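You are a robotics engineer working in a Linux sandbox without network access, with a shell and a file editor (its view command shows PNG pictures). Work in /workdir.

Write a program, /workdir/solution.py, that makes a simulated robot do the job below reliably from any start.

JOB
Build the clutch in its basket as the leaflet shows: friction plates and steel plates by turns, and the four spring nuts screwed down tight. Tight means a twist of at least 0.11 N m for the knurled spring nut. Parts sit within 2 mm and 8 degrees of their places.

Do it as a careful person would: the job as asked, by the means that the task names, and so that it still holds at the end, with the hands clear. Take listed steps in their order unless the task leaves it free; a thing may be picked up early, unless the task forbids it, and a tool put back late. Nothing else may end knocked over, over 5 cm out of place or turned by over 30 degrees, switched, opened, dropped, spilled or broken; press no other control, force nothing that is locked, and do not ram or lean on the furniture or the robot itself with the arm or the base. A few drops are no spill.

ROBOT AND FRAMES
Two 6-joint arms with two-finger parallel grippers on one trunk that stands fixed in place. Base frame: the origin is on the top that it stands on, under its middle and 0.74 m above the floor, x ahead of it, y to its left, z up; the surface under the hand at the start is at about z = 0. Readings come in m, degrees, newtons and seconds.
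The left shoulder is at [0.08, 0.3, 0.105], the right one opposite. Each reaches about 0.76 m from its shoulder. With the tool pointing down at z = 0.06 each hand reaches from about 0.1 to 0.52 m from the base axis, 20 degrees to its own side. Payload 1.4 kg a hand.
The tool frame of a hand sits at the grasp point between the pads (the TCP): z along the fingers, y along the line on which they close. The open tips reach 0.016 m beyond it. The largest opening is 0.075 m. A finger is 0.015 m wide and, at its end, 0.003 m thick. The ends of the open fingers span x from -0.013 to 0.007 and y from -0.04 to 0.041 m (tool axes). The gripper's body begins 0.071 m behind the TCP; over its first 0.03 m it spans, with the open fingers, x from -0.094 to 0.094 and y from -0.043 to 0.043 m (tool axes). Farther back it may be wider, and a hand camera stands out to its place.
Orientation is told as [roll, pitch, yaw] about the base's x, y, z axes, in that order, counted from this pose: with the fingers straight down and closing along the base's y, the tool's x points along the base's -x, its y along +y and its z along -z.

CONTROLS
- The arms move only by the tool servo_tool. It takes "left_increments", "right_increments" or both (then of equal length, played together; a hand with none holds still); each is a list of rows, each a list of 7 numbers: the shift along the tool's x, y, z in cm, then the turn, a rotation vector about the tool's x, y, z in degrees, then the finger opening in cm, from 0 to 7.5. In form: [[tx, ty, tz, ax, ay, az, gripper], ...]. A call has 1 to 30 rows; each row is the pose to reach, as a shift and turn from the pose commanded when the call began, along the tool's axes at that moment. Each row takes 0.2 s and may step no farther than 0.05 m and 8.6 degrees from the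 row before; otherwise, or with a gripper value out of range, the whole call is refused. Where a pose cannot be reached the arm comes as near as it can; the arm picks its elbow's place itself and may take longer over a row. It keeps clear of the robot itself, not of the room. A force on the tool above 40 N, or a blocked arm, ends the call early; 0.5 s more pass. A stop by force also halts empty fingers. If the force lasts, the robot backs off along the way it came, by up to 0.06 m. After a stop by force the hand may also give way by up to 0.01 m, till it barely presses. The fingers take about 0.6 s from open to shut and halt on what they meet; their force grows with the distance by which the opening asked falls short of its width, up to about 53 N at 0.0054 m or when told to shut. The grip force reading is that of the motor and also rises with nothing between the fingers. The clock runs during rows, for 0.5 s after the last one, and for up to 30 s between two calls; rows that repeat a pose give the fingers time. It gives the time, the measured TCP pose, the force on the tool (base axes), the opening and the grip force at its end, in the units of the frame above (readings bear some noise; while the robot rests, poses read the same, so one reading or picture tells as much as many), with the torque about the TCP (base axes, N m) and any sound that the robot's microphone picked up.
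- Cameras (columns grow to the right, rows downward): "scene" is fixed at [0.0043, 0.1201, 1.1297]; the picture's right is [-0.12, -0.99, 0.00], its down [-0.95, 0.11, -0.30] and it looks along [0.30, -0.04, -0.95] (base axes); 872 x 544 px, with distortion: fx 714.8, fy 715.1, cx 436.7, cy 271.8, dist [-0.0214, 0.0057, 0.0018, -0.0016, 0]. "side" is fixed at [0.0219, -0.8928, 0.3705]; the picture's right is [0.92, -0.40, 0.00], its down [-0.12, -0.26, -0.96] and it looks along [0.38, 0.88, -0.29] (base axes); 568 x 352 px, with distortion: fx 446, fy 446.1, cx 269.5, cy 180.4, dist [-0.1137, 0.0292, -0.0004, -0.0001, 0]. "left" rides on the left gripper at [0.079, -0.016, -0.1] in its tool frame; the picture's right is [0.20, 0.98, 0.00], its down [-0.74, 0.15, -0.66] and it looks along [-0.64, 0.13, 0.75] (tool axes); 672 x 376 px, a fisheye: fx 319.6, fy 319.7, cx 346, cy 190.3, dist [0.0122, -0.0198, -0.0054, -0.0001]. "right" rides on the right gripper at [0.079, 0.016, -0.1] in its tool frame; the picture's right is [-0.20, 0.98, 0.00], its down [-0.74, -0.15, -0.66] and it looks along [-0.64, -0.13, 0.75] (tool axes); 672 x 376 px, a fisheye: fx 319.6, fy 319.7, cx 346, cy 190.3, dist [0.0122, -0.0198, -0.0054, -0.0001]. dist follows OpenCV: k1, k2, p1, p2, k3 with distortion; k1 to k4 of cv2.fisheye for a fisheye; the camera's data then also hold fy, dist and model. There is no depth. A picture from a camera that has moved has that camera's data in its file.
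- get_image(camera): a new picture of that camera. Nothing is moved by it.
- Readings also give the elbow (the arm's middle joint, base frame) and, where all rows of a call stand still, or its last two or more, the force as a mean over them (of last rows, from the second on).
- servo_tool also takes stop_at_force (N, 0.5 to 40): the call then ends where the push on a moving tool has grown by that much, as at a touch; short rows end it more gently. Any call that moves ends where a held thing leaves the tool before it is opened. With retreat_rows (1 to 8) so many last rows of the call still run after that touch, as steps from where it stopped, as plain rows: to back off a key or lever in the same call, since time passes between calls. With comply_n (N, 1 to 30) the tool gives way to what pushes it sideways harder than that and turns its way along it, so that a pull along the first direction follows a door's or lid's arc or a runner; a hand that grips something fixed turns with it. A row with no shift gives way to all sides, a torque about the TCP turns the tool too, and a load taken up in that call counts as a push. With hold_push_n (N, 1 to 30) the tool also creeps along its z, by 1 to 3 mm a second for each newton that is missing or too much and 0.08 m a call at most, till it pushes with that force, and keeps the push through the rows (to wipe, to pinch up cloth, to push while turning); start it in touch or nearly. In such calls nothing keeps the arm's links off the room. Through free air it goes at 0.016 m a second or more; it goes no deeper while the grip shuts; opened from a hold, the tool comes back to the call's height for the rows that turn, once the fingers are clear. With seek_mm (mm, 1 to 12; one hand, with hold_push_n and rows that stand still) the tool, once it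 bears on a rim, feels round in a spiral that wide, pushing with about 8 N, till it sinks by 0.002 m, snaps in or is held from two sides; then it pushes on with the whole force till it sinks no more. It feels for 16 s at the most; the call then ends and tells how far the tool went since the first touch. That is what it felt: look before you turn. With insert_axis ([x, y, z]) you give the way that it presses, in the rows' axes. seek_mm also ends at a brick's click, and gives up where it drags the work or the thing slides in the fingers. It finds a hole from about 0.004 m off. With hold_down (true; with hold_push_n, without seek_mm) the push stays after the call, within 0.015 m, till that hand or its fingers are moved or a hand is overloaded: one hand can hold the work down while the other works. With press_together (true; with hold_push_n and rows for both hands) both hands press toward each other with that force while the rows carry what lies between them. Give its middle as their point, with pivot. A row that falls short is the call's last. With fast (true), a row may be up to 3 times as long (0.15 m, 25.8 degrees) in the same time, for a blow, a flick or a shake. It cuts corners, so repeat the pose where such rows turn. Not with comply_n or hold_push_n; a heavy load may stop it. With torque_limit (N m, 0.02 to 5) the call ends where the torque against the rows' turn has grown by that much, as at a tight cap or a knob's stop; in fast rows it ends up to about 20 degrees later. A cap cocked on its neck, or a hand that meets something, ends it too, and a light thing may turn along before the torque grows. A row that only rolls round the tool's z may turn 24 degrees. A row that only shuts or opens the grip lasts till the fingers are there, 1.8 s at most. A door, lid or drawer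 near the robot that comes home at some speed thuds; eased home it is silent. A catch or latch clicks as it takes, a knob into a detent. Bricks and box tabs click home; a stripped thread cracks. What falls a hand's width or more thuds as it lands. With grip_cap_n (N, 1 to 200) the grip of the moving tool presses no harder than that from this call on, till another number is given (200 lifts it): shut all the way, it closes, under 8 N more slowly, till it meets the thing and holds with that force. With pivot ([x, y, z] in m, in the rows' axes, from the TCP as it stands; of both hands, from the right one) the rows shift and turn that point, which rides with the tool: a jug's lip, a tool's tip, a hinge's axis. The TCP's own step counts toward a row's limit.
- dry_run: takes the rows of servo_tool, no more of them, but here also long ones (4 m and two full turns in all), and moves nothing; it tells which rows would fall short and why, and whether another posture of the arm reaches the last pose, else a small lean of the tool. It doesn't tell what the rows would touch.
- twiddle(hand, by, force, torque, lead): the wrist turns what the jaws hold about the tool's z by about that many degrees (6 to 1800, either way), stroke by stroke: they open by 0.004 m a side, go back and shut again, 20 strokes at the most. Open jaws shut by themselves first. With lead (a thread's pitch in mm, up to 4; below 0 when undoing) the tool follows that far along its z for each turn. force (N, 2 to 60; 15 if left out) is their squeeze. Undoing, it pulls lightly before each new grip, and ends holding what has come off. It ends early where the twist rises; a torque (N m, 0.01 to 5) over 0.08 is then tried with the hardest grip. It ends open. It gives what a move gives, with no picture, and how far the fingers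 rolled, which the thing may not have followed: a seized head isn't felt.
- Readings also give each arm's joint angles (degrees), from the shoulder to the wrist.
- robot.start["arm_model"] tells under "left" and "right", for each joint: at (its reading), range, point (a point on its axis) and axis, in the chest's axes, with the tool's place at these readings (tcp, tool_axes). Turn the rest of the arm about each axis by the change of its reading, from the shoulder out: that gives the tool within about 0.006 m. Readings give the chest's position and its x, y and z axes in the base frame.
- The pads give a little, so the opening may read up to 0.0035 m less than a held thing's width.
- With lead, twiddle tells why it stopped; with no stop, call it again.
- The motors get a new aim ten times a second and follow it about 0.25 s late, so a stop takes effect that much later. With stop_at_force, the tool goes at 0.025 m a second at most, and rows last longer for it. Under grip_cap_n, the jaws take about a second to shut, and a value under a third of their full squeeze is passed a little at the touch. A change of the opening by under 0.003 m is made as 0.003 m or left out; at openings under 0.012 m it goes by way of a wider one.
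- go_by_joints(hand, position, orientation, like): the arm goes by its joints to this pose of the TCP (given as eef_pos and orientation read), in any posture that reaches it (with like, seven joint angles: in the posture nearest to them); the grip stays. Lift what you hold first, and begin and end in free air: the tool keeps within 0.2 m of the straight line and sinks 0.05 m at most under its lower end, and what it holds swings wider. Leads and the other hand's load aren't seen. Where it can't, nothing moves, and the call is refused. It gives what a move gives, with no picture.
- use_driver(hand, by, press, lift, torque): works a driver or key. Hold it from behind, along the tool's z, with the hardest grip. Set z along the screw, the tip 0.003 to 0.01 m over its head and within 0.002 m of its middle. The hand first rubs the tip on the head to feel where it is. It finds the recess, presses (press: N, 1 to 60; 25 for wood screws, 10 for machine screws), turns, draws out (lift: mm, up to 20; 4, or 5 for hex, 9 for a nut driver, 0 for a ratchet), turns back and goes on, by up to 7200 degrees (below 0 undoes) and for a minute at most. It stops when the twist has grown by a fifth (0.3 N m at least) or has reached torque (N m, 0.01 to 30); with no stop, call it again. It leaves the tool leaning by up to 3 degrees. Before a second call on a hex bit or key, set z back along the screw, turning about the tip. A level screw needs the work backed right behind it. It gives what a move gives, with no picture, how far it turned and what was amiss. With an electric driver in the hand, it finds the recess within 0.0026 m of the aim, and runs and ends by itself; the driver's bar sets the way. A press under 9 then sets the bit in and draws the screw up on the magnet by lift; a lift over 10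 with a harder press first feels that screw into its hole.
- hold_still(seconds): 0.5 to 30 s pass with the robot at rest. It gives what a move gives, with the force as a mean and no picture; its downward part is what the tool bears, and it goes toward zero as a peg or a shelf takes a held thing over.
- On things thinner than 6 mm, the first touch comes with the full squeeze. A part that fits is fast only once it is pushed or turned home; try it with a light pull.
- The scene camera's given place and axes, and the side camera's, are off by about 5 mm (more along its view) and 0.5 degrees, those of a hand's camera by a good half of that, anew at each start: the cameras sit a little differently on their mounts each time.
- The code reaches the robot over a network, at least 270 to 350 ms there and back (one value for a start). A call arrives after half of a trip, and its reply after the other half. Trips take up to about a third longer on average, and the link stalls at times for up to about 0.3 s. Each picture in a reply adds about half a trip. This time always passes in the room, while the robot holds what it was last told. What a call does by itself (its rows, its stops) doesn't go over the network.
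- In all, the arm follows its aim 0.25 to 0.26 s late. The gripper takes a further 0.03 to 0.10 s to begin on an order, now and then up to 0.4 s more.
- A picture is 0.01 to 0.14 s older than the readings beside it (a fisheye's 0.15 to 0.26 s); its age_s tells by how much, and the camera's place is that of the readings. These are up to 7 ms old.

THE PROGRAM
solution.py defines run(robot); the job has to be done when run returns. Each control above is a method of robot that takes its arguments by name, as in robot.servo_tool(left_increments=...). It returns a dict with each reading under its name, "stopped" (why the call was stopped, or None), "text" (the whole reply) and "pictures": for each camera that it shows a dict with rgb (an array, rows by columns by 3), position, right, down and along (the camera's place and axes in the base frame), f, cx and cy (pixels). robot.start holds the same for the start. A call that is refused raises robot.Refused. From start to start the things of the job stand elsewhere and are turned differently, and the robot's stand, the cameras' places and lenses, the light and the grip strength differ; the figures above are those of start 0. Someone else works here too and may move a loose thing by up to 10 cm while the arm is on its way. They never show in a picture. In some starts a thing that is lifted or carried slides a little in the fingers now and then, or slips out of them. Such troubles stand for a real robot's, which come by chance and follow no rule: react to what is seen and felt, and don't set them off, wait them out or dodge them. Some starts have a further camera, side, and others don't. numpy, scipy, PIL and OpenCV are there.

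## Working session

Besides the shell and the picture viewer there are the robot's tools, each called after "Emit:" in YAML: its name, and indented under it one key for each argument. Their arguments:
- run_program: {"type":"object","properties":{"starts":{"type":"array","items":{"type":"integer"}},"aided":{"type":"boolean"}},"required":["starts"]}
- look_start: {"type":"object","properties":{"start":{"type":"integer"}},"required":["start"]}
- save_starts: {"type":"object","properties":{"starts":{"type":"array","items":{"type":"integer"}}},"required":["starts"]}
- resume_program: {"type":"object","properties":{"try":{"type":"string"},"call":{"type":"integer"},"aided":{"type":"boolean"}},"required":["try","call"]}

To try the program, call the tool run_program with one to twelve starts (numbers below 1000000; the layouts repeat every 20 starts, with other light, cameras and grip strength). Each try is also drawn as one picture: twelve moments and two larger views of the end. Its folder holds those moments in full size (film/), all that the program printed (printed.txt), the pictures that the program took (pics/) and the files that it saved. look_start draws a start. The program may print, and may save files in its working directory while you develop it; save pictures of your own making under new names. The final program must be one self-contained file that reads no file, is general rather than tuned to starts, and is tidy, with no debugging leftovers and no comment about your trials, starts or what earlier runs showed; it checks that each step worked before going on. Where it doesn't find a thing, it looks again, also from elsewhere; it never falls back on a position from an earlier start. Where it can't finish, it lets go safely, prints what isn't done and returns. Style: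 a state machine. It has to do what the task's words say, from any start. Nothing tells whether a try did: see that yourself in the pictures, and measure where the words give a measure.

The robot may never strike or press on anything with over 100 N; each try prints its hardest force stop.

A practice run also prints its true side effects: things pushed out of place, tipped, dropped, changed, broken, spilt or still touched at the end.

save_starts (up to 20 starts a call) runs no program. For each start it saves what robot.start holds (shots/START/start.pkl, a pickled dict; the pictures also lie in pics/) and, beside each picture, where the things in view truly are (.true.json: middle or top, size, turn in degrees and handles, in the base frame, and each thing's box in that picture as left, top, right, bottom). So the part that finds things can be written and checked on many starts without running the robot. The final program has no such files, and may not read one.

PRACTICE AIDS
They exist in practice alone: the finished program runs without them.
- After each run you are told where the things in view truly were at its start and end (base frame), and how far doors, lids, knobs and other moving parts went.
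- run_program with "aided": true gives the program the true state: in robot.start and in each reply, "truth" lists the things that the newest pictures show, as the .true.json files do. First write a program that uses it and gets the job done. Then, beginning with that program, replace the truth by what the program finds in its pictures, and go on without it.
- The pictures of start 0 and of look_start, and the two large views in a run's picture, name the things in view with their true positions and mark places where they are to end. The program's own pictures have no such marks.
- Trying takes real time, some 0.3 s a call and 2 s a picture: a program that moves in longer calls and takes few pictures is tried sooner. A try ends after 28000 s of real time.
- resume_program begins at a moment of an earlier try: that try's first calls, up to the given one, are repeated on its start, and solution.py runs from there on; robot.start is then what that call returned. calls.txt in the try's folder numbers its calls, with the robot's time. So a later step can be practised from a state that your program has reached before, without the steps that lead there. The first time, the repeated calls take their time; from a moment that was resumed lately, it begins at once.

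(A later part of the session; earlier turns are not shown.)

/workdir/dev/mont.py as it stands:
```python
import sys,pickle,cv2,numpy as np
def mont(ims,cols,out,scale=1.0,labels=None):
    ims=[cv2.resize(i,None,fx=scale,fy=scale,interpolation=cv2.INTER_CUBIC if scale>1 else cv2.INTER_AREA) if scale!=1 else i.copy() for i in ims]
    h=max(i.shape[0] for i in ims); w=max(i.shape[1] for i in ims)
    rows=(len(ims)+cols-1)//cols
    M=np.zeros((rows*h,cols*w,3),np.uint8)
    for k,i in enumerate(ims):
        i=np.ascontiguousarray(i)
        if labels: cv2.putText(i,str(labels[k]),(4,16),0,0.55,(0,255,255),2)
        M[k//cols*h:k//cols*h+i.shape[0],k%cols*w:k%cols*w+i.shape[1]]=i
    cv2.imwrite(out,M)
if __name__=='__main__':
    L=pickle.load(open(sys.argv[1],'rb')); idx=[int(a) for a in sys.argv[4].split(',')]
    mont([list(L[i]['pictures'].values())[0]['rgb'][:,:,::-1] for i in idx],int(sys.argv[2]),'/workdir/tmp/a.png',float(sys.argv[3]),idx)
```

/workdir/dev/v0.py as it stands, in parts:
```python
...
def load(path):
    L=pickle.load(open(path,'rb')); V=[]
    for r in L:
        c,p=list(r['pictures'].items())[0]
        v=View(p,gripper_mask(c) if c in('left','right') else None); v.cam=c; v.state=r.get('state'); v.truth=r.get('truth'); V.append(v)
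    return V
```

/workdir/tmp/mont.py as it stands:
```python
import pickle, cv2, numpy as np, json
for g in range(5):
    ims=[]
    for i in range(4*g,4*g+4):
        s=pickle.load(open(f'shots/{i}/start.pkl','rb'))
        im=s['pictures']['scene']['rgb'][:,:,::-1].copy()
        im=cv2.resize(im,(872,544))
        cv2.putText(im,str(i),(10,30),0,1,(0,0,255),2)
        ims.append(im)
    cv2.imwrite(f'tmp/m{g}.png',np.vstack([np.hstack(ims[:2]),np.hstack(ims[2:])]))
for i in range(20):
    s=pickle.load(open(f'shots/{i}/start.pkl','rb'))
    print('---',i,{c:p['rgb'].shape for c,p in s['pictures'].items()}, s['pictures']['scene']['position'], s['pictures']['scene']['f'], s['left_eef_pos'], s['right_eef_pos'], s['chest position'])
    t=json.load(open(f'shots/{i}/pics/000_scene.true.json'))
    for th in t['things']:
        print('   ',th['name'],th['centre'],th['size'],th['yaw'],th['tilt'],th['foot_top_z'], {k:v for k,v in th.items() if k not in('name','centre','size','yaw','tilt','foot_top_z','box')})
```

View /workdir/start0/pics/000_scene.png

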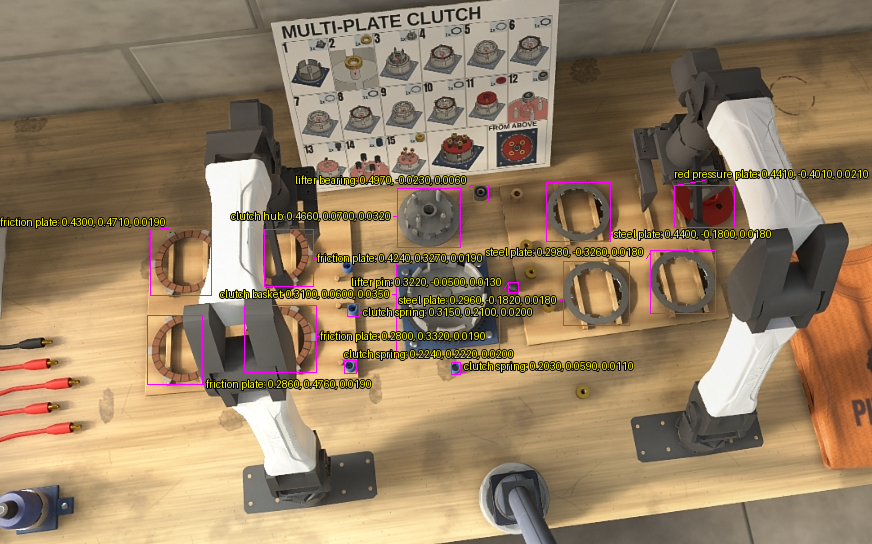

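```bash
cd /workdir; cat solution.py | tail -60; python3 -c "
import pickle,json
s=pickle.load(open('shots/0/start.pkl','rb'))
print(json.dumps(s['arm_model']['left']))
print(json.dumps(s['arm_model']['right']))
"; cat shots/0/pics/*scene.true.json | head -c 2500; cat dev/geofit.py
```

```text
            print('SHORT',[l for l in r['text'].split('\n') if not l.startswith(('left_','right_','chest'))],r['stopped']); s.cp=s.p.copy(); s.cR=s.R.copy()
        STEPS.append((s.side,p,R,{k:v for k,v in r.items() if k not in('text','truth')}))
        if not QUIET: print(s.side,'go',p.round(4),'err mm',((s.p-p)*1000).round(1),'deg',Rot.from_matrix(s.R@R.T).as_rotvec(degrees=True).round(1),'F',r[s.side+'_wrist_force'],'q',r[s.side+'_joint angles'],'t',r['time'],r['stopped'],list(r['pictures']),round(time.time()-t,2))
        return r
    def look(s,cam=None):
        t=time.time()
        r=s.robot.get_image(camera=cam or s.side)
        r['state']=s.r; LOG.append(r)
        return r
def aim(side,target,lean,yaw=None):
    base=np.array([0.06,0.3 if side=='left' else -0.3])
    az=np.degrees(np.arctan2(*(np.array(target[:2])-base)[::-1]))
    yaw=az if yaw is None else yaw
    return Rot.from_euler('z',az,degrees=True).as_matrix()@Rot.from_euler('y',-lean,degrees=True).as_matrix()@Rot.from_euler('z',yaw-az,degrees=True).as_matrix()@R0
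def view(A,tgt,dist,lean,roll,zmin,via=0.13):
    # camera looks at tgt
    base=np.array([0.06,0.3 if A.side=='left' else -0.3])
    tgt=np.array(tgt,float)
    az=np.degrees(np.arctan2(*(tgt[:2]-base)[::-1]))
    R=aim(A.side,tgt,lean,az+roll)
    s=1 if A.side=='left' else -1
    cam=np.array([0.079,-0.016*s,-0.1]); d=np.array([-0.45,0.09*s,0.89]); d/=np.linalg.norm(d)
    p=tgt-R@(cam+d*dist)
    p[2]=max(p[2],zmin)
    if np.linalg.norm(p-A.cp)>0.05 and (A.cp[2]<0.11 or p[2]<0.11):
        A.go([*A.cp[:2],max(A.cp[2],0.115)],A.cR); A.go([*p[:2],max(p[2],0.115)],R)
    A.go(p,R,extra=1); A.look()
def run(robot):
    L=Arm(robot,'left'); Rr=Arm(robot,'right')
    Rr.go((0.25,-0.4,0.14),aim('right',(0.25,-0.4),10))
    B=(0.31,0.06,0.04)
    for lean,roll in [(0,0),(0,50),(0,100),(0,-50),(0,-100),(20,0),(35,0),(20,60),(20,-60)]:
        view(L,B,0.2,lean,roll,0.105)
    H=(0.47,0.06,0.03)
    for lean,roll,d in [(15,0,0.17),(30,0,0.17),(40,0,0.16),(20,-50,0.19),(20,50,0.19)]:
        view(L,H,d,lean,roll,0.095)
    for c in [(0.427,0.296,0.02),(0.283,0.296,0.02),(0.427,0.44,0.02),(0.283,0.44,0.02)]:
        for lean,roll in [(0,0),(15,70),(0,-70)]:
            view(L,c,0.19,lean,roll,0.06)
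    view(L,(0.205,0.095,0.004),0.15,0,0,0.05); view(L,(0.205,0.095,0.004),0.15,0,60,0.05)
    view(L,(0.138,0.123,0.01),0.15,0,0,0.05)
    L.go([*L.cp[:2],0.13],L.cR)
    L.go((0.25,0.4,0.14),aim('left',(0.25,0.4),10))
    for lean,roll in [(10,0),(15,60),(15,-60),(30,0),(45,0)]:
        view(Rr,B,0.2,lean,roll,0.105)
    for c in [(0.41,-0.205,0.02),(0.266,-0.213,0.02),(0.274,-0.356,0.02),(0.39,-0.414,0.02)]:
        for lean,roll in [(0,0),(15,70),(0,-70)]:
            view(Rr,c,0.19,lean,roll,0.07)
    view(Rr,(0.39,-0.414,0.02),0.17,35,0,0.07)
    view(Rr,(0.536,-0.195,0.013),0.14,25,0,0.05)
    view(Rr,(0.536,-0.195,0.013),0.14,45,0,0.05)
    view(Rr,(0.118,0.001,0.006),0.14,0,-40,0.04)
    view(Rr,(0.118,0.001,0.006),0.14,25,-40,0.04)
    Rr.go([*Rr.cp[:2],0.14],Rr.cR)
    # look at the other gripper
    Rr.go((0.27,-0.06,0.16),aim('right',(0.27,-0.06),45,70),extra=1)
    for g,yaw in [(7.5,-20),(3,-20),(3,-110),(0,-65)]:
        L.go((0.3,0.06,0.13),aim('left',(0.3,0.06),0,yaw),g=g,extra=2); Rr.look(); L.look()
    pickle.dump(STEPS,open('steps.pkl','wb'))
    pickle.dump(LOG,open('log.pkl','wb'))
{"at": [0.47, 25.34, 0.0, 74.86, 80.8, 89.61, 0.47], "range": [[-148.0, 173.0], [-88.0, 118.0], [0.0, 0.0], [2.0, 175.0], [-88.0, 88.0], [2.0, 178.0], [-118.0, 118.0]], "point": [[0.06, 0.3, -0.0409], [0.08, 0.2998, 0.0], [0.08, 0.2998, 0.0], [0.193, 0.2989, 0.2386], [0.4447, 0.2968, 0.2543], [0.4829, 0.2966, 0.1796], [0.4428, 0.2966, 0.145]], "axis": [[0.0, 0.0, -1.0], [0.0081, 1.0, 0.0], [0.0, 0.0, 0.0], [0.0081, 1.0, 0.0], [0.0081, 1.0, 0.0], [0.9998, -0.0081, -0.0175], [0.0175, 0.0067, 0.9998]], "slides": [false, false, false, false, false, false, false], "tcp": [0.3965, 0.2958, 0.0148], "tool_axes": [[-0.9998, 0.0, 0.0175], [-0.0001, 1.0, -0.0067], [-0.0175, -0.0067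, -0.9998]]}
{"at": [0.43, 26.15, 0.0, 73.4, 82.5, 89.53, 0.45], "range": [[-148.0, 173.0], [-88.0, 118.0], [0.0, 0.0], [2.0, 175.0], [-88.0, 88.0], [2.0, 178.0], [-118.0, 118.0]], "point": [[0.06, -0.3, -0.0409], [0.08, -0.2998, 0.0], [0.08, -0.2998, 0.0], [0.1964, -0.2989, 0.237], [0.4479, -0.297, 0.2555], [0.4847, -0.2968, 0.1802], [0.444, -0.2968, 0.1463]], "axis": [[0.0, 0.0, 1.0], [-0.0076, 1.0, 0.0], [0.0, 0.0, 0.0], [-0.0076, 1.0, 0.0], [-0.0076, 1.0, 0.0], [-0.9993, -0.0076, 0.0357], [-0.0358, 0.0079, -0.9993]], "slides": [false, false, false, false, false, false, false], "tcp": [0.3954, -0.2957, 0.017], "tool_axes": [[-0.9994, 0.0004, 0.0358], [0.0007, 1.0, 0.0079], [-0.0358, 0.0079, -0.9993]]}
{"time_s": 0.0, "things": [{"name": "clutch basket", "centre": [0.31, 0.06, 0.035], "size": [0.15, 0.15, 0.07], "yaw": -90.0, "tilt": 0, "foot_top_z": [0.0, 0.07], "box": [396, 255, 499, 355]}, {"name": "hub spacer", "centre": [0.568, 0.337, 0.004], "size": [0.032, 0.032, 0.008], "yaw": 127.0, "tilt": 0, "foot_top_z": [0.0, 0.008]}, {"name": "clutch hub", "centre": [0.466, 0.07, 0.032], "size": [0.106, 0.106, 0.064], "yaw": -87.0, "tilt": 0, "foot_top_z": [0.0, 0.064], "box": [397, 188, 460, 247]}, {"name": "friction plate", "centre": [0.286, 0.476, 0.019], "size": [0.12, 0.11, 0.003], "yaw": -92.0, "tilt": 0, "foot_top_z": [0.017, 0.02], "box": [147, 315, 202, 384]}, {"name": "steel plate", "centre": [0.296, -0.182, 0.018], "size": [0.106, 0.106, 0.002], "yaw": -89.0, "tilt": 0, "foot_top_z": [0.017, 0.019], "box": [563, 261, 629, 325]}, {"name": "friction plate", "centre": [0.28, 0.332, 0.019], "size": [0.12, 0.11, 0.003], "yaw": -92.0, "tilt": 0, "foot_top_z": [0.017, 0.02], "box": [244, 305, 316, 372]}, {"name": "steel plate", "centre": [0.298, -0.326, 0.018], "size":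 [0.106, 0.106, 0.002], "yaw": -89.0, "tilt": 0, "foot_top_z": [0.017, 0.019], "box": [650, 250, 715, 313]}, {"name": "friction plate", "centre": [0.43, 0.471, 0.019], "size": [0.12, 0.11, 0.003], "yaw": -92.0, "tilt": 0, "foot_top_z": [0.017, 0.02], "box": [150, 229, 211, 295]}, {"name": "steel plate", "centre": [0.44, -0.18, 0.018], "size": [0.106, 0.106, 0.002], "yaw": -89.0, "tilt": 0, "foot_top_z": [0.017, 0.019], "box": [546, 182, 610, 241]}, {"name": "friction plate", "centre": [0.424, 0.327, 0.019], "size": [0.12, 0.11, 0.003], "yaw": -92.0, "tilt": 0, "foot_top_z": [0.017, 0.02], "box": [264, 229, 313, 286]}, {"name": "red pressure plate", "centre": [0.441, -0.401, 0.021], "size": [0.106, 0.106, 0.024], "yaw": -87.0, "tilt": 10, "foot_top_z": [0.0, 0.043], "box": [674, 185, 734, 227]}, {"name": "lifter bearing", "centre": [0.497, -0.023, 0.006], "size": [0.026, 0.026, 0.012], "yaw": -103.0, "tilt": 0, "foot_top_z": [0.0, 0.012], "box": [473, 185, 488, 201]}, {"name": "lifter pin", "centre": [0.322, -0.05, 0.013], "size": [0.015, 0.015, 0.026], "yaw": -128.0, "tilt": 0, "foot_top_z": [0.0, 0.026], "box": [508, 282, 518, 292]}, {"name": "clutch spring", "centre": [0.224, 0.222, 0.02], "size": [0.016, 0.016, 0.022], "yaw": -34.0, "tilt": 0, "foot_top_z": [0.009, 0.032], "box": [344, 360, 356, 373]}, {"name": "clutch spring", "centre": [0.203, 0.059, 0.011], "size": [0.016, 0.016, 0.0from shapes0 import *
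from mont import mont
np.set_printoptions(suppress=True,linewidth=200,precision=2)
def shapefit(mk,par,free,VT,Rs=(5,4,3,3,2,2,1.5,1.5,1.5),sig=None):
    par=dict(par); Ts=[T for v,T in VT]; T0=list(Ts); m=len(free); N=m+6*len(Ts)
    for R in Rs:
        sh=mk(par); shd=[mk({**par,k:par[k]+.02}) for k in free]; rows=[]
        for i,(v,_) in enumerate(VT):
            P,uv,n,sel,tag=samples(v,sh,Ts[i]); off,s=match(v,uv,n,R); J=np.zeros((len(P),N)); J[:,m+6*i:m+6*i+6]=jac(v,Ts[i],P,n)
            for j,s2 in enumerate(shd): J[:,j]=((samples(v,s2,Ts[i],sel)[1]-uv)*n).sum(1)/.02
            rows.append((J,off,s,tag))
        J,off,s,tag=[np.concatenate(a) for a in zip(*rows)]
        W=np.r_[np.full(m,1.),np.tile(1/np.array(sig or [10,10,10,.1,.1,.1])**2,len(Ts))]; d=np.zeros(N)
        e0=np.r_[np.zeros(m),np.concatenate([log6(inv(a)@b) for a,b in zip(T0,Ts)])] if sig else np.zeros(N)
        for it in range(5):
            r=off-J@d; w=s/(1+(r/(.3*R))**2); d=np.linalg.solve((J.T*w)@J+np.diag(W),(J.T*w)@off-W*e0)
        for j,k in enumerate(free): par[k]+=d[j]
        Ts=[T@exp6(d[m+6*i:m+6*i+6]) for i,T in enumerate(Ts)]
    print({k:round(float(x),2) for k,x in par.items()})
    q=s*np.exp(-r*r/.8); print('  ',{str(t):round(float(q[tag==t].mean()),2) for t in set(tag)})
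    return par,Ts
def init(V,idx,sh,Tw,yaws=(-4,0,4),thr=0.25):
    VT=[]
    for i in idx:
        v=V[i]; c=search(v,sh,inv(v.T)@Tw,24,1.5,(-10,-5,0,5,10),yaws)
        best=max((refine(v,sh,T,[10,10,10,.1,.1,.1]) for _,T in c),key=lambda a:a[1])
        if best[1]>thr: VT.append((v,best[0]))
        else: print('skip',i,best[1])
    return VT
if __name__=='__main__':
    V=load('/workdir/runs/005_start5/log.pkl'); U=load('/workdir/runs/003_start0/log.pkl')
    PAR['basket'].update(top=63,ch=59,st=70,sc=65,floor=19,ro=59.5,ri=55,rt=58,sw=7.5)
    PAR['friction'].update(ro=53,ri=42.5,tw=6.5)
    PAR['steel'].update(ri=42,tr=38,tw=3.3)
    PAR['press'].update(bz=24,t=4,br=16)
    PAR['hub'].update(sr=41,dr=37,tz=64,pz=54)
    ims=[];OUT={}
    for name,fixed,sets in [('basket',['st','bolt'],[(V,[0,1,2,3,4,5,6,7,8,29,30,31,32,33],pose(310,60,0,-90)),(U,[5,7],pose(310,60,0,-90))]),
        ('hub',['fr','tz'],[(V,[9,10,11,12,13],pose(470,60,0,-90)),(U,[9,10,22],pose(466,70,0,-87))]),
        ('friction',['tr','t'],[(V,[14,15,16],pose(427,296,17,-90)),(V,[17,18,19],pose(283,296,17,-90)),(U,[2],pose(424,327,17,-92))]),
        ('steel',['ro','t'],[(V,[34,35,36],pose(410,-205,17,-87)),(V,[37,38,39],pose(266,-213,17,-87)),(U,[18],pose(296,-182,17,-89))]),
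        ('press',['ro','bz'],[(V,[43,44,45,46],pose(390,-414,10,-15)),(U,[16],pose(441,-401,10,-87))])]:
        sh=MK[name](PAR[name]); VT=sum((init(a,b,sh,c) for a,b,c in sets),[])
        par,Ts=shapefit(MK[name],PAR[name],[k for k in PAR[name] if k not in fixed],VT)
        OUT[name]=par
        sh=MK[name](par)
        for j in {'basket':(5,13),'hub':(2,-1),'press':(-1,),'steel':(),'friction':(0,)}[name]: ims.append(draw(VT[j][0],[(sh,Ts[j])],2.4))
    pickle.dump(OUT,open('par.pkl','wb'))
    mont(ims,3,'/workdir/tmp/a.png')
```

```bash
mkdir -p /workdir/src && cd /workdir/src && cat > a_geom.py <<'EOF'
import cv2
import numpy as np
from scipy.spatial.transform import Rotation as Rot

DEG = np.pi / 180
X, Y, Z = np.eye(3)
DOWN = np.diag([-1.0, 1.0, -1.0])  # the tool's axes with the fingers straight down


# ---------------------------------------------------------------- geometry
# Lengths are in mm, angles in radians, poses are 4 x 4 matrices or stacks of them.

def frame(R=np.eye(3), p=(0, 0, 0)):
    R, p = np.asarray(R, float), np.asarray(p, float)
    T = np.zeros(np.broadcast_shapes(R.shape[:-2], p.shape[:-1]) + (4, 4))
    T[..., :3, :3], T[..., :3, 3], T[..., 3, 3] = R, p, 1
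    return T


def rotation(vector):
    vector = np.asarray(vector, float)
    return Rot.from_rotvec(vector.reshape(-1, 3)).as_matrix().reshape(vector.shape + (3,))


def about(axis, angle):
    return rotation(np.asarray(angle, float)[..., None] * axis)


def level(x=0.0, y=0.0, z=0.0, yaw=0.0):
    return frame(about(Z, yaw), np.stack(np.broadcast_arrays(x, y, z), -1))


def inv(T):
    R = np.swapaxes(T[..., :3, :3], -1, -2)
    return frame(R, -(R @ T[..., :3, 3:])[..., 0])


def carry(T, points):
    return points @ np.swapaxes(T[..., :3, :3], -1, -2) + T[..., None, :3, 3]


def from_twist(d):
    return frame(rotation(d[..., 3:]), d[..., :3])


def to_twist(T):
    turn = Rot.from_matrix(T[..., :3, :3].reshape(-1, 3, 3)).as_rotvec()
    return np.concatenate([T[..., :3, 3], turn.reshape(T.shape[:-2] + (3,))], -1)


def shifted(T, by):
    return frame(p=by) @ T


def between(A, B, share):
    """Poses on the straight way from A to B."""
    return A @ from_twist(np.asarray(share, float)[..., None] * to_twist(inv(A) @ B))


def norm(v):
    return np.linalg.norm(v, axis=-1)


def unit(v):
    return v / (norm(v)[..., None] + 1e-12)


def wrap(angle, period=2 * np.pi):
    return (angle + period / 2) % period - period / 2


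def yaw_of(T):
    return np.arctan2(T[..., 1, 0] - T[..., 0, 1], T[..., 0, 0] + T[..., 1, 1])


def tilt_of(T):
    return np.arccos(np.clip(T[..., 2, 2], -1, 1))


def tipped(axis):
    """The shortest rotation that takes z to this axis."""
    normal = np.cross(Z, axis)
    normal = np.where(norm(normal)[..., None] < 1e-9, X, unit(normal))
    return rotation(normal * np.arccos(np.clip(unit(axis)[..., 2:], -1, 1)))
EOF
cat > d_kin.py <<'EOF'
from a_geom import *


# ---------------------------------------------------------------- kinematics

class Chain:
    """One arm's joints: turn of the base, three pitches, the wrist's swing and its roll."""

    def __init__(self, model, chest):
        used = [0, 1, 3, 4, 5, 6]
        points = (np.array(model["point"])[used] + chest) * 1000
        axes = unit(np.array(model["axis"])[used])
        tool = frame(Rot.from_matrix(np.array(model["tool_axes"]).T).as_matrix(),
                     (np.array(model["tcp"]) + chest) * 1000)
        wrist = points[5] + axes[5] * ((points[4] - points[5]) @ axes[5])
        self.base = np.r_[points[0, :2], points[1, 2]]
        self.shoulder = norm(points[1] - self.base)
        self.links = norm(np.diff([*points[1:4], wrist], axis=0))
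        self.hand = (tool[:3, 3] - wrist) @ tool[:3, :3]
        q = self.joints(tool)
        sign = np.sign((self.pose(q, axes=True)[2] * axes).sum(1))
        spans = (np.array(model["range"]) - np.array(model["at"])[:, None])[used] * DEG
        self.low, self.high = np.sort(q[:, None] + sign[:, None] * spans).T

    def pose(self, q, axes=False):
        """The tool's pose; with axes, also a point on each joint's axis and its direction."""
        turn = about(Z, q[..., 0])
        pitch = np.cumsum(q[..., 1:4], -1)
        links = self.links[:, None] * np.stack([np.cos(pitch), 0 * pitch, -np.sin(pitch)], -1)
        plane = np.concatenate([0 * links[..., :1, :], np.cumsum(links, -2)], -2) + self.shoulder * X
        points = plane @ np.swapaxes(turn, -1, -2) + self.base
        fore = turn @ about(Y, pitch[..., 2] - np.pi / 2)
        R = fore @ about(X, q[..., 4]) @ about(Z, q[..., 5]) @ DOWN
        T = frame(R, points[..., 3, :] + R @ self.hand)
        if not axes:
            return T
        points = points[..., [0, 0, 1, 2, 3, 3], :]
        points[..., 0, :] = self.base
        side = turn[..., 1]
        return T, points, np.stack([turn[..., 2], side, side, side, fore[..., 0], -R[..., 2]], -2)

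    def joints(self, T):
        """Joint angles for a pose, elbow up; out of reach, the arm comes out straight."""
        wrist = T[..., :3, 3] - T[..., :3, :3] @ self.hand - self.base
        turn = np.arctan2(wrist[..., 1], wrist[..., 0])
        M = about(Z, -turn) @ T[..., :3, :3] @ DOWN
        pitch = np.arctan2(M[..., 0, 2], M[..., 2, 2]) + np.pi / 2
        upper, lower, last = self.links
        out = norm(wrist[..., :2]) - self.shoulder - last * np.cos(pitch)
        drop = -wrist[..., 2] - last * np.sin(pitch)
        elbow = np.arccos(np.clip((out ** 2 + drop ** 2 - upper ** 2 - lower ** 2) / (2 * upper * lower), -1, 1))
        lift = np.arctan2(drop, out) - np.arctan2(lower * np.sin(elbow), upper + lower * np.cos(elbow))
        return np.stack([turn, lift, elbow, pitch - lift - elbow, -np.arcsin(np.clip(M[..., 1, 2], -1, 1)),
                         np.arctan2(M[..., 1, 0], M[..., 1, 1])], -1)

    def weight(self, q):
        """The rough torque that the arm's own weight puts on each joint, N m."""
        T, points, axes = self.pose(q, axes=True)
        ends = np.concatenate([points[..., 1:5, :], T[..., None, :3, 3]], -2)
        middles = (ends[..., 1:, :] + ends[..., :-1, :]) / 2
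        borne = np.triu(np.ones((4, 4)))[[0, 0, 1, 2, 3, 3]] * [1.5, 1.0, 0.5, 0.9]
        moment = borne @ middles - borne.sum(1)[:, None] * points
        return (np.cross(moment, -9.8e-3 * Z) * axes).sum(-1)

    def margin(self, q):
        return np.minimum(q - self.low, self.high - q).min(-1)
EOF
cat > /workdir/tmp/t.py <<'EOF'
import sys; sys.path.insert(0,'/workdir/src')
from d_kin import *
import pickle
np.set_printoptions(suppress=True,linewidth=200,precision=2)
s=pickle.load(open('/workdir/shots/5/start.pkl','rb'))
S=pickle.load(open('/workdir/runs/005_start5/steps.pkl','rb'))
def rd(r,side): return frame(Rot.from_euler('xyz',r[side+'_orientation'],degrees=True).as_matrix()@DOWN,np.array(r[side+'_eef_pos'])*1000)
for side in('left','right'):
    k=Chain(s['arm_model'][side],np.array(s['chest position'])); print(k.base,k.shoulder,k.links,k.hand,k.low/DEG,k.high/DEG)
    T=np.array([rd(x[3],side) for x in S if x[0]==side]); q=k.joints(T); J=np.array([x[3][side+'_joint angles'] for x in S if x[0]==side])[:,[0,1,3,4,5,6]]
    print(np.abs(k.pose(q)-T).max())
    for j in range(6):
        a=np.polyfit(J[:,j],q[:,j]/DEG,1); print(j,a,np.std(np.polyval(a,J[:,j])-q[:,j]/DEG))
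    print(k.weight(q[:3]))
print(s['pictures']['left']['position'],s['pictures']['left']['right'],s['left_eef_pos'],s['left_orientation'])
EOF
python3 /workdir/tmp/t.py
```

```text
[ 59.9 299.9 104.9] 20.000999975001264 [264.01 252.33  74.  ] [ 43.95   0.04 166.27] [-173.   -178.03  -11.72  -74.25  -88.   -118.  ] [148.    27.97 161.28 101.75  88.   118.  ]
1.7053025658242404e-13
0 [-1.    0.01] 0.02865381422360531
1 [  1.   -90.03] 0.05288071362621658
2 [  1.   -13.78] 0.07026206709567281
3 [ 1.   13.74] 0.06123848623001387
4 [  1.01 -90.8 ] 0.03359063470333944
5 [ 1.   -0.01] 0.050556022358146664
[[ 0.    7.8   4.5  -0.19  0.01 -0.  ]
 [ 0.    7.7   4.53 -0.16  0.15  0.  ]
 [ 0.    7.04  4.69 -0.01  0.2   0.  ]]
[  59.9 -300.1  104.9] 20.000999975001264 [264.04 252.2   73.96] [ 44.08   0.01 166.32] [-148.   -177.98  -11.77  -74.24  -88.   -117.99] [173.    28.02 161.23 101.76  88.   118.01]
2.2737367544323206e-13
0 [1.   0.02] 0.029312258266547063
1 [  1.   -89.96] 0.054403619189475776
2 [  1.   -13.94] 0.06242748664419402
3 [ 1.   13.74] 0.056758654850644075
4 [-1.   90.41] 0.03927135480770578
5 [-1.   -0.01] 0.03871921904779254
[[ 0.    3.31  4.71  0.03  0.01 -0.  ]
 [ 0.    9.24  4.7   0.08 -0.02  0.  ]
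 [ 0.    8.22  4.96  0.26  0.15 -0.04]]
[0.32 0.28 0.22] [-0.2   0.98 -0.01] [0.3986, 0.2954, 0.1144] [-0.4, 0.6, 0.0]
```

```bash
cd /workdir/src && cat > /workdir/dev/build.py <<'EOF'
import sys,re
def build(files,out='/workdir/solution.py',head=''):
    parts=[]
    for f in files:
        t=open(f if '/' in f else '/workdir/src/'+f).read()
        t=re.sub(r'^from [a-z]_\w+ import \*\n','',t,flags=re.M).strip('\n')
        parts.append(t)
    open(out,'w').write(head+'\n\n\n'.join(parts)+'\n')
if __name__=='__main__': build(sys.argv[1:])
EOF
cat > /workdir/dev/x1.py <<'EOF'
import pickle
def rd(r,side): return frame(Rot.from_euler('xyz',r[side+'_orientation'],degrees=True).as_matrix()@DOWN,np.array(r[side+'_eef_pos'])*1000)
def run(robot):
    np.set_printoptions(suppress=True,linewidth=200,precision=2)
    s=robot.start; K={a:Chain(s['arm_model'][a],np.array(s['chest position'])) for a in('left','right')}
    C={'left':frame(DOWN,(310,100,120)),'right':frame(DOWN,(310,-200,60))}
    for a in K:
        r=robot.go_by_joints(hand=a,position=list(C[a][:3,3]/1000),orientation=[0,0,0]); print(r['text'][-600:]); print(a,rd(r,a)[:3,3],(K[a].joints(C[a])-K[a].joints(rd(r,a)))/DEG)
    log=[]; q0={a:K[a].joints(C[a]) for a in K}
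    def go(d,n=1,rep=0):
        rows={}
        for a in K:
            T=K[a].pose(q0[a]+d*DEG); w=to_twist(inv(C[a])@T); C[a]=T
            rows[a+'_increments']=[[*map(float,w[:3]/10*min(k,n)/n),*map(float,w[3:]/DEG*min(k,n)/n),7.5] for k in range(1,n+1+rep)]
        r=robot.servo_tool(**rows); log.append((d.copy(),n,rep,r['time'],{a:(K[a].joints(rd(r,a))-q0[a])/DEG for a in K},{a:r[a+'_wrist_force'] for a in K}))
    d=np.zeros(6); go(d)
    for sg,n in((1,12),(-1,20),(1,14)):
        for k in range(n): d=d+sg*.15; go(d)
    go(d); go(d,1,5)
    rng=np.random.default_rng(0)
    for k in range(40):
        d=rng.uniform(-2.5,2.5,6); go(d,(2,6)[k%2],k//2%2)
    pickle.dump(log,open('log.pkl','wb'))
EOF
python3 /workdir/dev/build.py a_geom.py d_kin.py /workdir/dev/x1.py
```

```text
(no output)
```

Emit:
run_program:
  starts: [5,0,1]
  aided: true

```text
start 5: the program ran to its end; ended at 126 s after 91 calls; force stops 0; side effects: none; picture: runs/006_start5/film.png
truly, at the start (base frame, m): clutch basket middle [0.31, 0.06, 0.035], turned -90.0 degrees; hub spacer middle [0.205, 0.095, 0.004], turned -94.0 degrees; clutch hub middle [0.47, 0.06, 0.032], turned -90.0 degrees; friction plate middle [0.283, 0.44, 0.019], turned -90.0 degrees; steel plate middle [0.266, -0.213, 0.018], turned -87.0 degrees; friction plate middle [0.283, 0.296, 0.019], turned -90.0 degrees; steel plate middle [0.274, -0.356, 0.018], turned -87.0 degrees; friction plate middle [0.427, 0.44, 0.019], turned -90.0 degrees; steel plate middle [0.41, -0.205, 0.018], turned -87.0 degrees; friction plate middle [0.427, 0.296, 0.019], turned -90.0 degrees; red pressure plate middle [0.39, -0.414, 0.022], turned -15.0 degrees; lifter bearing middle [0.118, 0.001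, 0.006], turned -82.0 degrees; lifter pin middle [0.536, -0.195, 0.013], turned 32.0 degrees; clutch spring middle [0.138, 0.123, 0.011], turned -38.0 degrees; clutch spring middle [0.286, 0.198, 0.02], turned -90.0 degrees; clutch spring middle [0.326, 0.164, 0.011], turned 70.0 degrees
truly, at the end (base frame, m): clutch basket middle [0.31, 0.06, 0.035], turned -90.0 degrees; hub spacer middle [0.205, 0.095, 0.004], turned -94.0 degrees; clutch hub middle [0.47, 0.06, 0.032], turned -90.0 degrees; friction plate middle [0.283, 0.44, 0.019], turned -90.0 degrees; steel plate middle [0.266, -0.213, 0.018], turned -87.0 degrees; friction plate middle [0.283, 0.296, 0.019], turned -90.0 degrees; steel plate middle [0.274, -0.356, 0.018], turned -87.0 degrees; friction plate middle [0.427, 0.44, 0.019], turned -90.0 degrees; steel plate middle [0.41, -0.205, 0.018], turned -87.0 degrees; friction plate middle [0.427, 0.296, 0.019], turned -90.0 degrees; red pressure plate middle [0.39, -0.414, 0.022], turned -15.0 degrees; lifter bearing middle [0.118, 0.001, 0.006], turned -82.0 degrees; lifter pin middle [0.536, -0.195, 0.013], turned 32.0 degrees; clutch spring middle [0.138, 0.123, 0.011], turned -38.0 degrees; clutch spring middle [0.286, 0.198, 0.02], turned -90.0 degrees; clutch spring middle [0.326, 0.164, 0.011], turned 70.0 degrees
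orce: [5.1, -3.6, 1.7]
left_torque: [-0.1, 0.06, -0.08]
left_gripper_width: 0.075
left_finger_force: 0.0
left_joint angles: [34.1, 19.1, 0.0, 83.8, 77.2, 89.4, 33.9]
left_elbow: [0.148, 0.24, 0.3541]
right_eef_pos: [0.3978, -0.2959, 0.1202]
right_orientation: [0.3, 1.5, 0.0]
right_wrist_force: [1.4, 0.1, 0.9]
right_torque: [0.01, 0.0, -0.01]
right_gripper_width: 0.075
right_finger_force: 0.1
right_joint angles: [0.5, 26.2, 0.0, 73.7, 81.7, 89.7, 0.5]
right_elbow: [0.1969, -0.2989, 0.3418]
chest position: [-0.0001, -0.0001, 0.1049]
chest axes: [[1.0, 0.0, 0.0], [0.0, 1.0, 0.0], [0.0, 0.0, 1.0]]
left [311.2  98.  118. ] [-0.1  -0.69  0.38  0.12  0.61  0.4 ]
ce: [3.5, -1.8, 0.5]
left_torque: [-0.05, 0.03, -0.05]
left_gripper_width: 0.075
left_finger_force: 0.0
left_joint angles: [34.3, 19.2, 0.0, 83.8, 77.3, 89.4, 33.9]
left_elbow: [0.148, 0.24, 0.3541]
right_eef_pos: [0.3111, -0.1989, 0.0592]
right_orientation: [0.3, 0.7, 0.0]
right_wrist_force: [5.9, 1.5, 1.2]
right_torque: [0.05, 0.0, 0.04]
right_gripper_width: 0.075
right_finger_force: 0.0
right_joint angles: [18.6, 11.0, 0.0, 107.8, 61.8, 89.5, 18.7]
right_elbow: [0.127, -0.2771, 0.3639]
chest position: [-0.0001, -0.0001, 0.1049]
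chest axes: [[1.0, 0.0, 0.0], [0.0, 1.0, 0.0], [0.0, 0.0, 1.0]]
right [ 311.1 -198.9   59.2] [ 0.14 -0.87  0.72 -0.42 -0.51 -0.15]

start 0: the program ran to its end; ended at 127 s after 91 calls; force stops 0; side effects: none; picture: runs/006_start0/film.png
truly, at the start (base frame, m): clutch basket middle [0.31, 0.06, 0.035], turned -90.0 degrees; hub spacer middle [0.568, 0.337, 0.004], turned 127.0 degrees; clutch hub middle [0.466, 0.07, 0.032], turned -87.0 degrees; friction plate middle [0.286, 0.476, 0.019], turned -92.0 degrees; steel plate middle [0.296, -0.182, 0.018], turned -89.0 degrees; friction plate middle [0.28, 0.332, 0.019], turned -92.0 degrees; steel plate middle [0.298, -0.326, 0.018], turned -89.0 degrees; friction plate middle [0.43, 0.471, 0.019], turned -92.0 degrees; steel plate middle [0.44, -0.18, 0.018], turned -89.0 degrees; friction plate middle [0.424, 0.327, 0.019], turned -92.0 degrees; red pressure plate middle [0.441, -0.401, 0.021], turned -87.0 degrees; lifter bearing middle [0.497, -0.023, 0.006], turned -103.0 degrees; lifter pin middle [0.322, -0.05, 0.013], turned -128.0 degrees; clutch spring middle [0.224, 0.222, 0.02], turned -34.0 degrees; clutch spring middle [0.203, 0.059, 0.011], turned 91.0 degrees; clutch spring middle [0.315, 0.21, 0.02], turned -26.0 degrees
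truly, at the end (base frame, m): clutch basket middle [0.31, 0.06, 0.035], turned -90.0 degrees; hub spacer middle [0.568, 0.337, 0.004], turned 127.0 degrees; clutch hub middle [0.466, 0.07, 0.032], turned -87.0 degrees; friction plate middle [0.286, 0.476, 0.019], turned -92.0 degrees; steel plate middle [0.296, -0.182, 0.018], turned -89.0 degrees; friction plate middle [0.28, 0.332, 0.019], turned -92.0 degrees; steel plate middle [0.298, -0.326, 0.018], turned -89.0 degrees; friction plate middle [0.43, 0.471, 0.019], turned -92.0 degrees; steel plate middle [0.44, -0.18, 0.018], turned -89.0 degrees; friction plate middle [0.424, 0.327, 0.019], turned -92.0 degrees; red pressure plate middle [0.441, -0.401, 0.021], turned -87.0 degrees; lifter bearing middle [0.497, -0.023, 0.006], turned -103.0 degrees; lifter pin middle [0.322, -0.05, 0.013], turned -128.0 degrees; clutch spring middle [0.224, 0.222, 0.02], turned -34.0 degrees; clutch spring middle [0.203, 0.059, 0.011], turned 91.0 degrees; clutch spring middle [0.315, 0.21, 0.02], turned -26.0 degrees
t_force: [4.4, -2.4, 0.4]
left_torque: [-0.1, -0.03, -0.08]
left_gripper_width: 0.0749
left_finger_force: 0.1
left_joint angles: [34.1, 19.2, 0.0, 83.7, 77.1, 89.6, 34.1]
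left_elbow: [0.1478, 0.2401, 0.3541]
right_eef_pos: [0.3953, -0.2957, 0.122]
right_orientation: [0.5, 2.0, 0.0]
right_wrist_force: [1.6, 0.0, 0.2]
right_torque: [0.01, -0.02, 0.0]
right_gripper_width: 0.0749
right_finger_force: 0.0
right_joint angles: [0.4, 26.1, 0.0, 73.4, 82.5, 89.5, 0.4]
right_elbow: [0.1961, -0.2989, 0.342]
chest position: [0.0, -0.0, 0.1051]
chest axes: [[1.0, 0.0, 0.0], [0.0, 1.0, 0.0], [0.0, 0.0, 1.0]]
left [312.3  97.4 117.8] [-0.08 -0.8   0.52  0.26  0.5   0.18]
e: [3.5, -3.0, 0.7]
left_torque: [-0.08, -0.04, -0.02]
left_gripper_width: 0.0749
left_finger_force: 0.1
left_joint angles: [34.2, 19.2, 0.0, 83.7, 77.1, 89.5, 34.1]
left_elbow: [0.1478, 0.2401, 0.3541]
right_eef_pos: [0.3124, -0.1991, 0.0594]
right_orientation: [0.3, 0.2, 0.1]
right_wrist_force: [5.4, 0.7, 1.5]
right_torque: [0.02, 0.04, 0.06]
right_gripper_width: 0.0749
right_finger_force: 0.2
right_joint angles: [18.6, 10.8, 0.0, 107.8, 61.5, 89.6, 18.5]
right_elbow: [0.1259, -0.2779, 0.3639]
chest position: [0.0, -0.0, 0.1051]
chest axes: [[1.0, 0.0, 0.0], [0.0, 1.0, 0.0], [0.0, 0.0, 1.0]]
right [ 312.4 -199.1   59.4] [ 0.16 -0.67  0.62 -0.05 -0.35 -0.26]

start 1: the program ran to its end; ended at 123 s after 91 calls; force stops 0; side effects: none; picture: runs/006_start1/film.png
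truly, at the start (base frame, m): clutch basket middle [0.305, -0.037, 0.035], turned -91.0 degrees; hub spacer middle [0.101, 0.032, 0.004], turned 13.0 degrees; clutch hub middle [0.466, 0.004, 0.032], turned -92.0 degrees; friction plate middle [0.289, 0.35, 0.019], turned -92.0 degrees; steel plate middle [0.263, -0.316, 0.018], turned -92.0 degrees; friction plate middle [0.284, 0.206, 0.019], turned -92.0 degrees; steel plate middle [0.259, -0.459, 0.018], turned -92.0 degrees; friction plate middle [0.433, 0.344, 0.019], turned -92.0 degrees; steel plate middle [0.407, -0.32, 0.018], turned -92.0 degrees; friction plate middle [0.428, 0.2, 0.019], turned -92.0 degrees; red pressure plate middle [0.424, -0.442, 0.027], turned -101.0 degrees; lifter bearing middle [0.407, -0.222, 0.015], turned -92.0 degrees; lifter pin middle [0.207, -0.217, 0.022], turned -13.0 degrees; clutch spring middle [0.185, 0.04, 0.011], turned -53.0 degrees; clutch spring middle [0.283, 0.108, 0.02], turned -92.0 degrees; clutch spring middle [0.321, 0.064, 0.011], turned -12.0 degrees
truly, at the end (base frame, m): clutch basket middle [0.305, -0.037, 0.035], turned -91.0 degrees; hub spacer middle [0.101, 0.032, 0.004], turned 13.0 degrees; clutch hub middle [0.466, 0.004, 0.032], turned -92.0 degrees; friction plate middle [0.289, 0.35, 0.019], turned -92.0 degrees; steel plate middle [0.263, -0.316, 0.018], turned -92.0 degrees; friction plate middle [0.284, 0.206, 0.019], turned -92.0 degrees; steel plate middle [0.259, -0.459, 0.018], turned -92.0 degrees; friction plate middle [0.433, 0.344, 0.019], turned -92.0 degrees; steel plate middle [0.407, -0.32, 0.018], turned -92.0 degrees; friction plate middle [0.428, 0.2, 0.019], turned -92.0 degrees; red pressure plate middle [0.424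, -0.442, 0.027], turned -101.0 degrees; lifter bearing middle [0.407, -0.222, 0.015], turned -92.0 degrees; lifter pin middle [0.207, -0.217, 0.022], turned -13.0 degrees; clutch spring middle [0.185, 0.04, 0.011], turned -53.0 degrees; clutch spring middle [0.283, 0.108, 0.02], turned -92.0 degrees; clutch spring middle [0.321, 0.064, 0.011], turned -12.0 degrees
_force: [2.8, -1.5, 1.0]
left_torque: [-0.08, 0.0, -0.07]
left_gripper_width: 0.075
left_finger_force: 0.1
left_joint angles: [34.3, 19.1, 0.0, 83.8, 77.3, 89.5, 34.3]
left_elbow: [0.1479, 0.2401, 0.3542]
right_eef_pos: [0.399, -0.2959, 0.1275]
right_orientation: [0.4, 1.0, 0.1]
right_wrist_force: [1.9, 0.5, 0.5]
right_torque: [0.01, 0.05, -0.01]
right_gripper_width: 0.075
right_finger_force: 0.1
right_joint angles: [0.4, 26.1, 0.0, 72.0, 82.9, 89.6, 0.4]
right_elbow: [0.196, -0.299, 0.3419]
chest position: [-0.0, -0.0002, 0.1049]
chest axes: [[1.0, 0.0, 0.0], [0.0, 1.0, 0.0], [0.0, 0.0, 1.0]]
left [310.9  97.5 118.2] [ 0.07 -0.7   0.45  0.03  0.39 -0.07]
force: [3.2, -3.0, 0.9]
left_torque: [-0.02, 0.02, -0.01]
left_gripper_width: 0.075
left_finger_force: 0.0
left_joint angles: [34.3, 19.1, 0.0, 83.8, 77.3, 89.5, 34.3]
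left_elbow: [0.1481, 0.24, 0.355]
right_eef_pos: [0.3121, -0.1995, 0.0595]
right_orientation: [0.4, 0.2, 0.2]
right_wrist_force: [6.2, 0.9, 1.4]
right_torque: [0.03, 0.08, 0.09]
right_gripper_width: 0.075
right_finger_force: 0.0
right_joint angles: [18.5, 10.8, 0.0, 107.8, 61.5, 89.6, 18.4]
right_elbow: [0.1259, -0.278, 0.364]
chest position: [-0.0, -0.0002, 0.1049]
chest axes: [[1.0, 0.0, 0.0], [0.0, 1.0, 0.0], [0.0, 0.0, 1.0]]
right [ 312.1 -199.5   59.5] [ 0.25 -0.55  0.51 -0.02 -0.44 -0.45]
```

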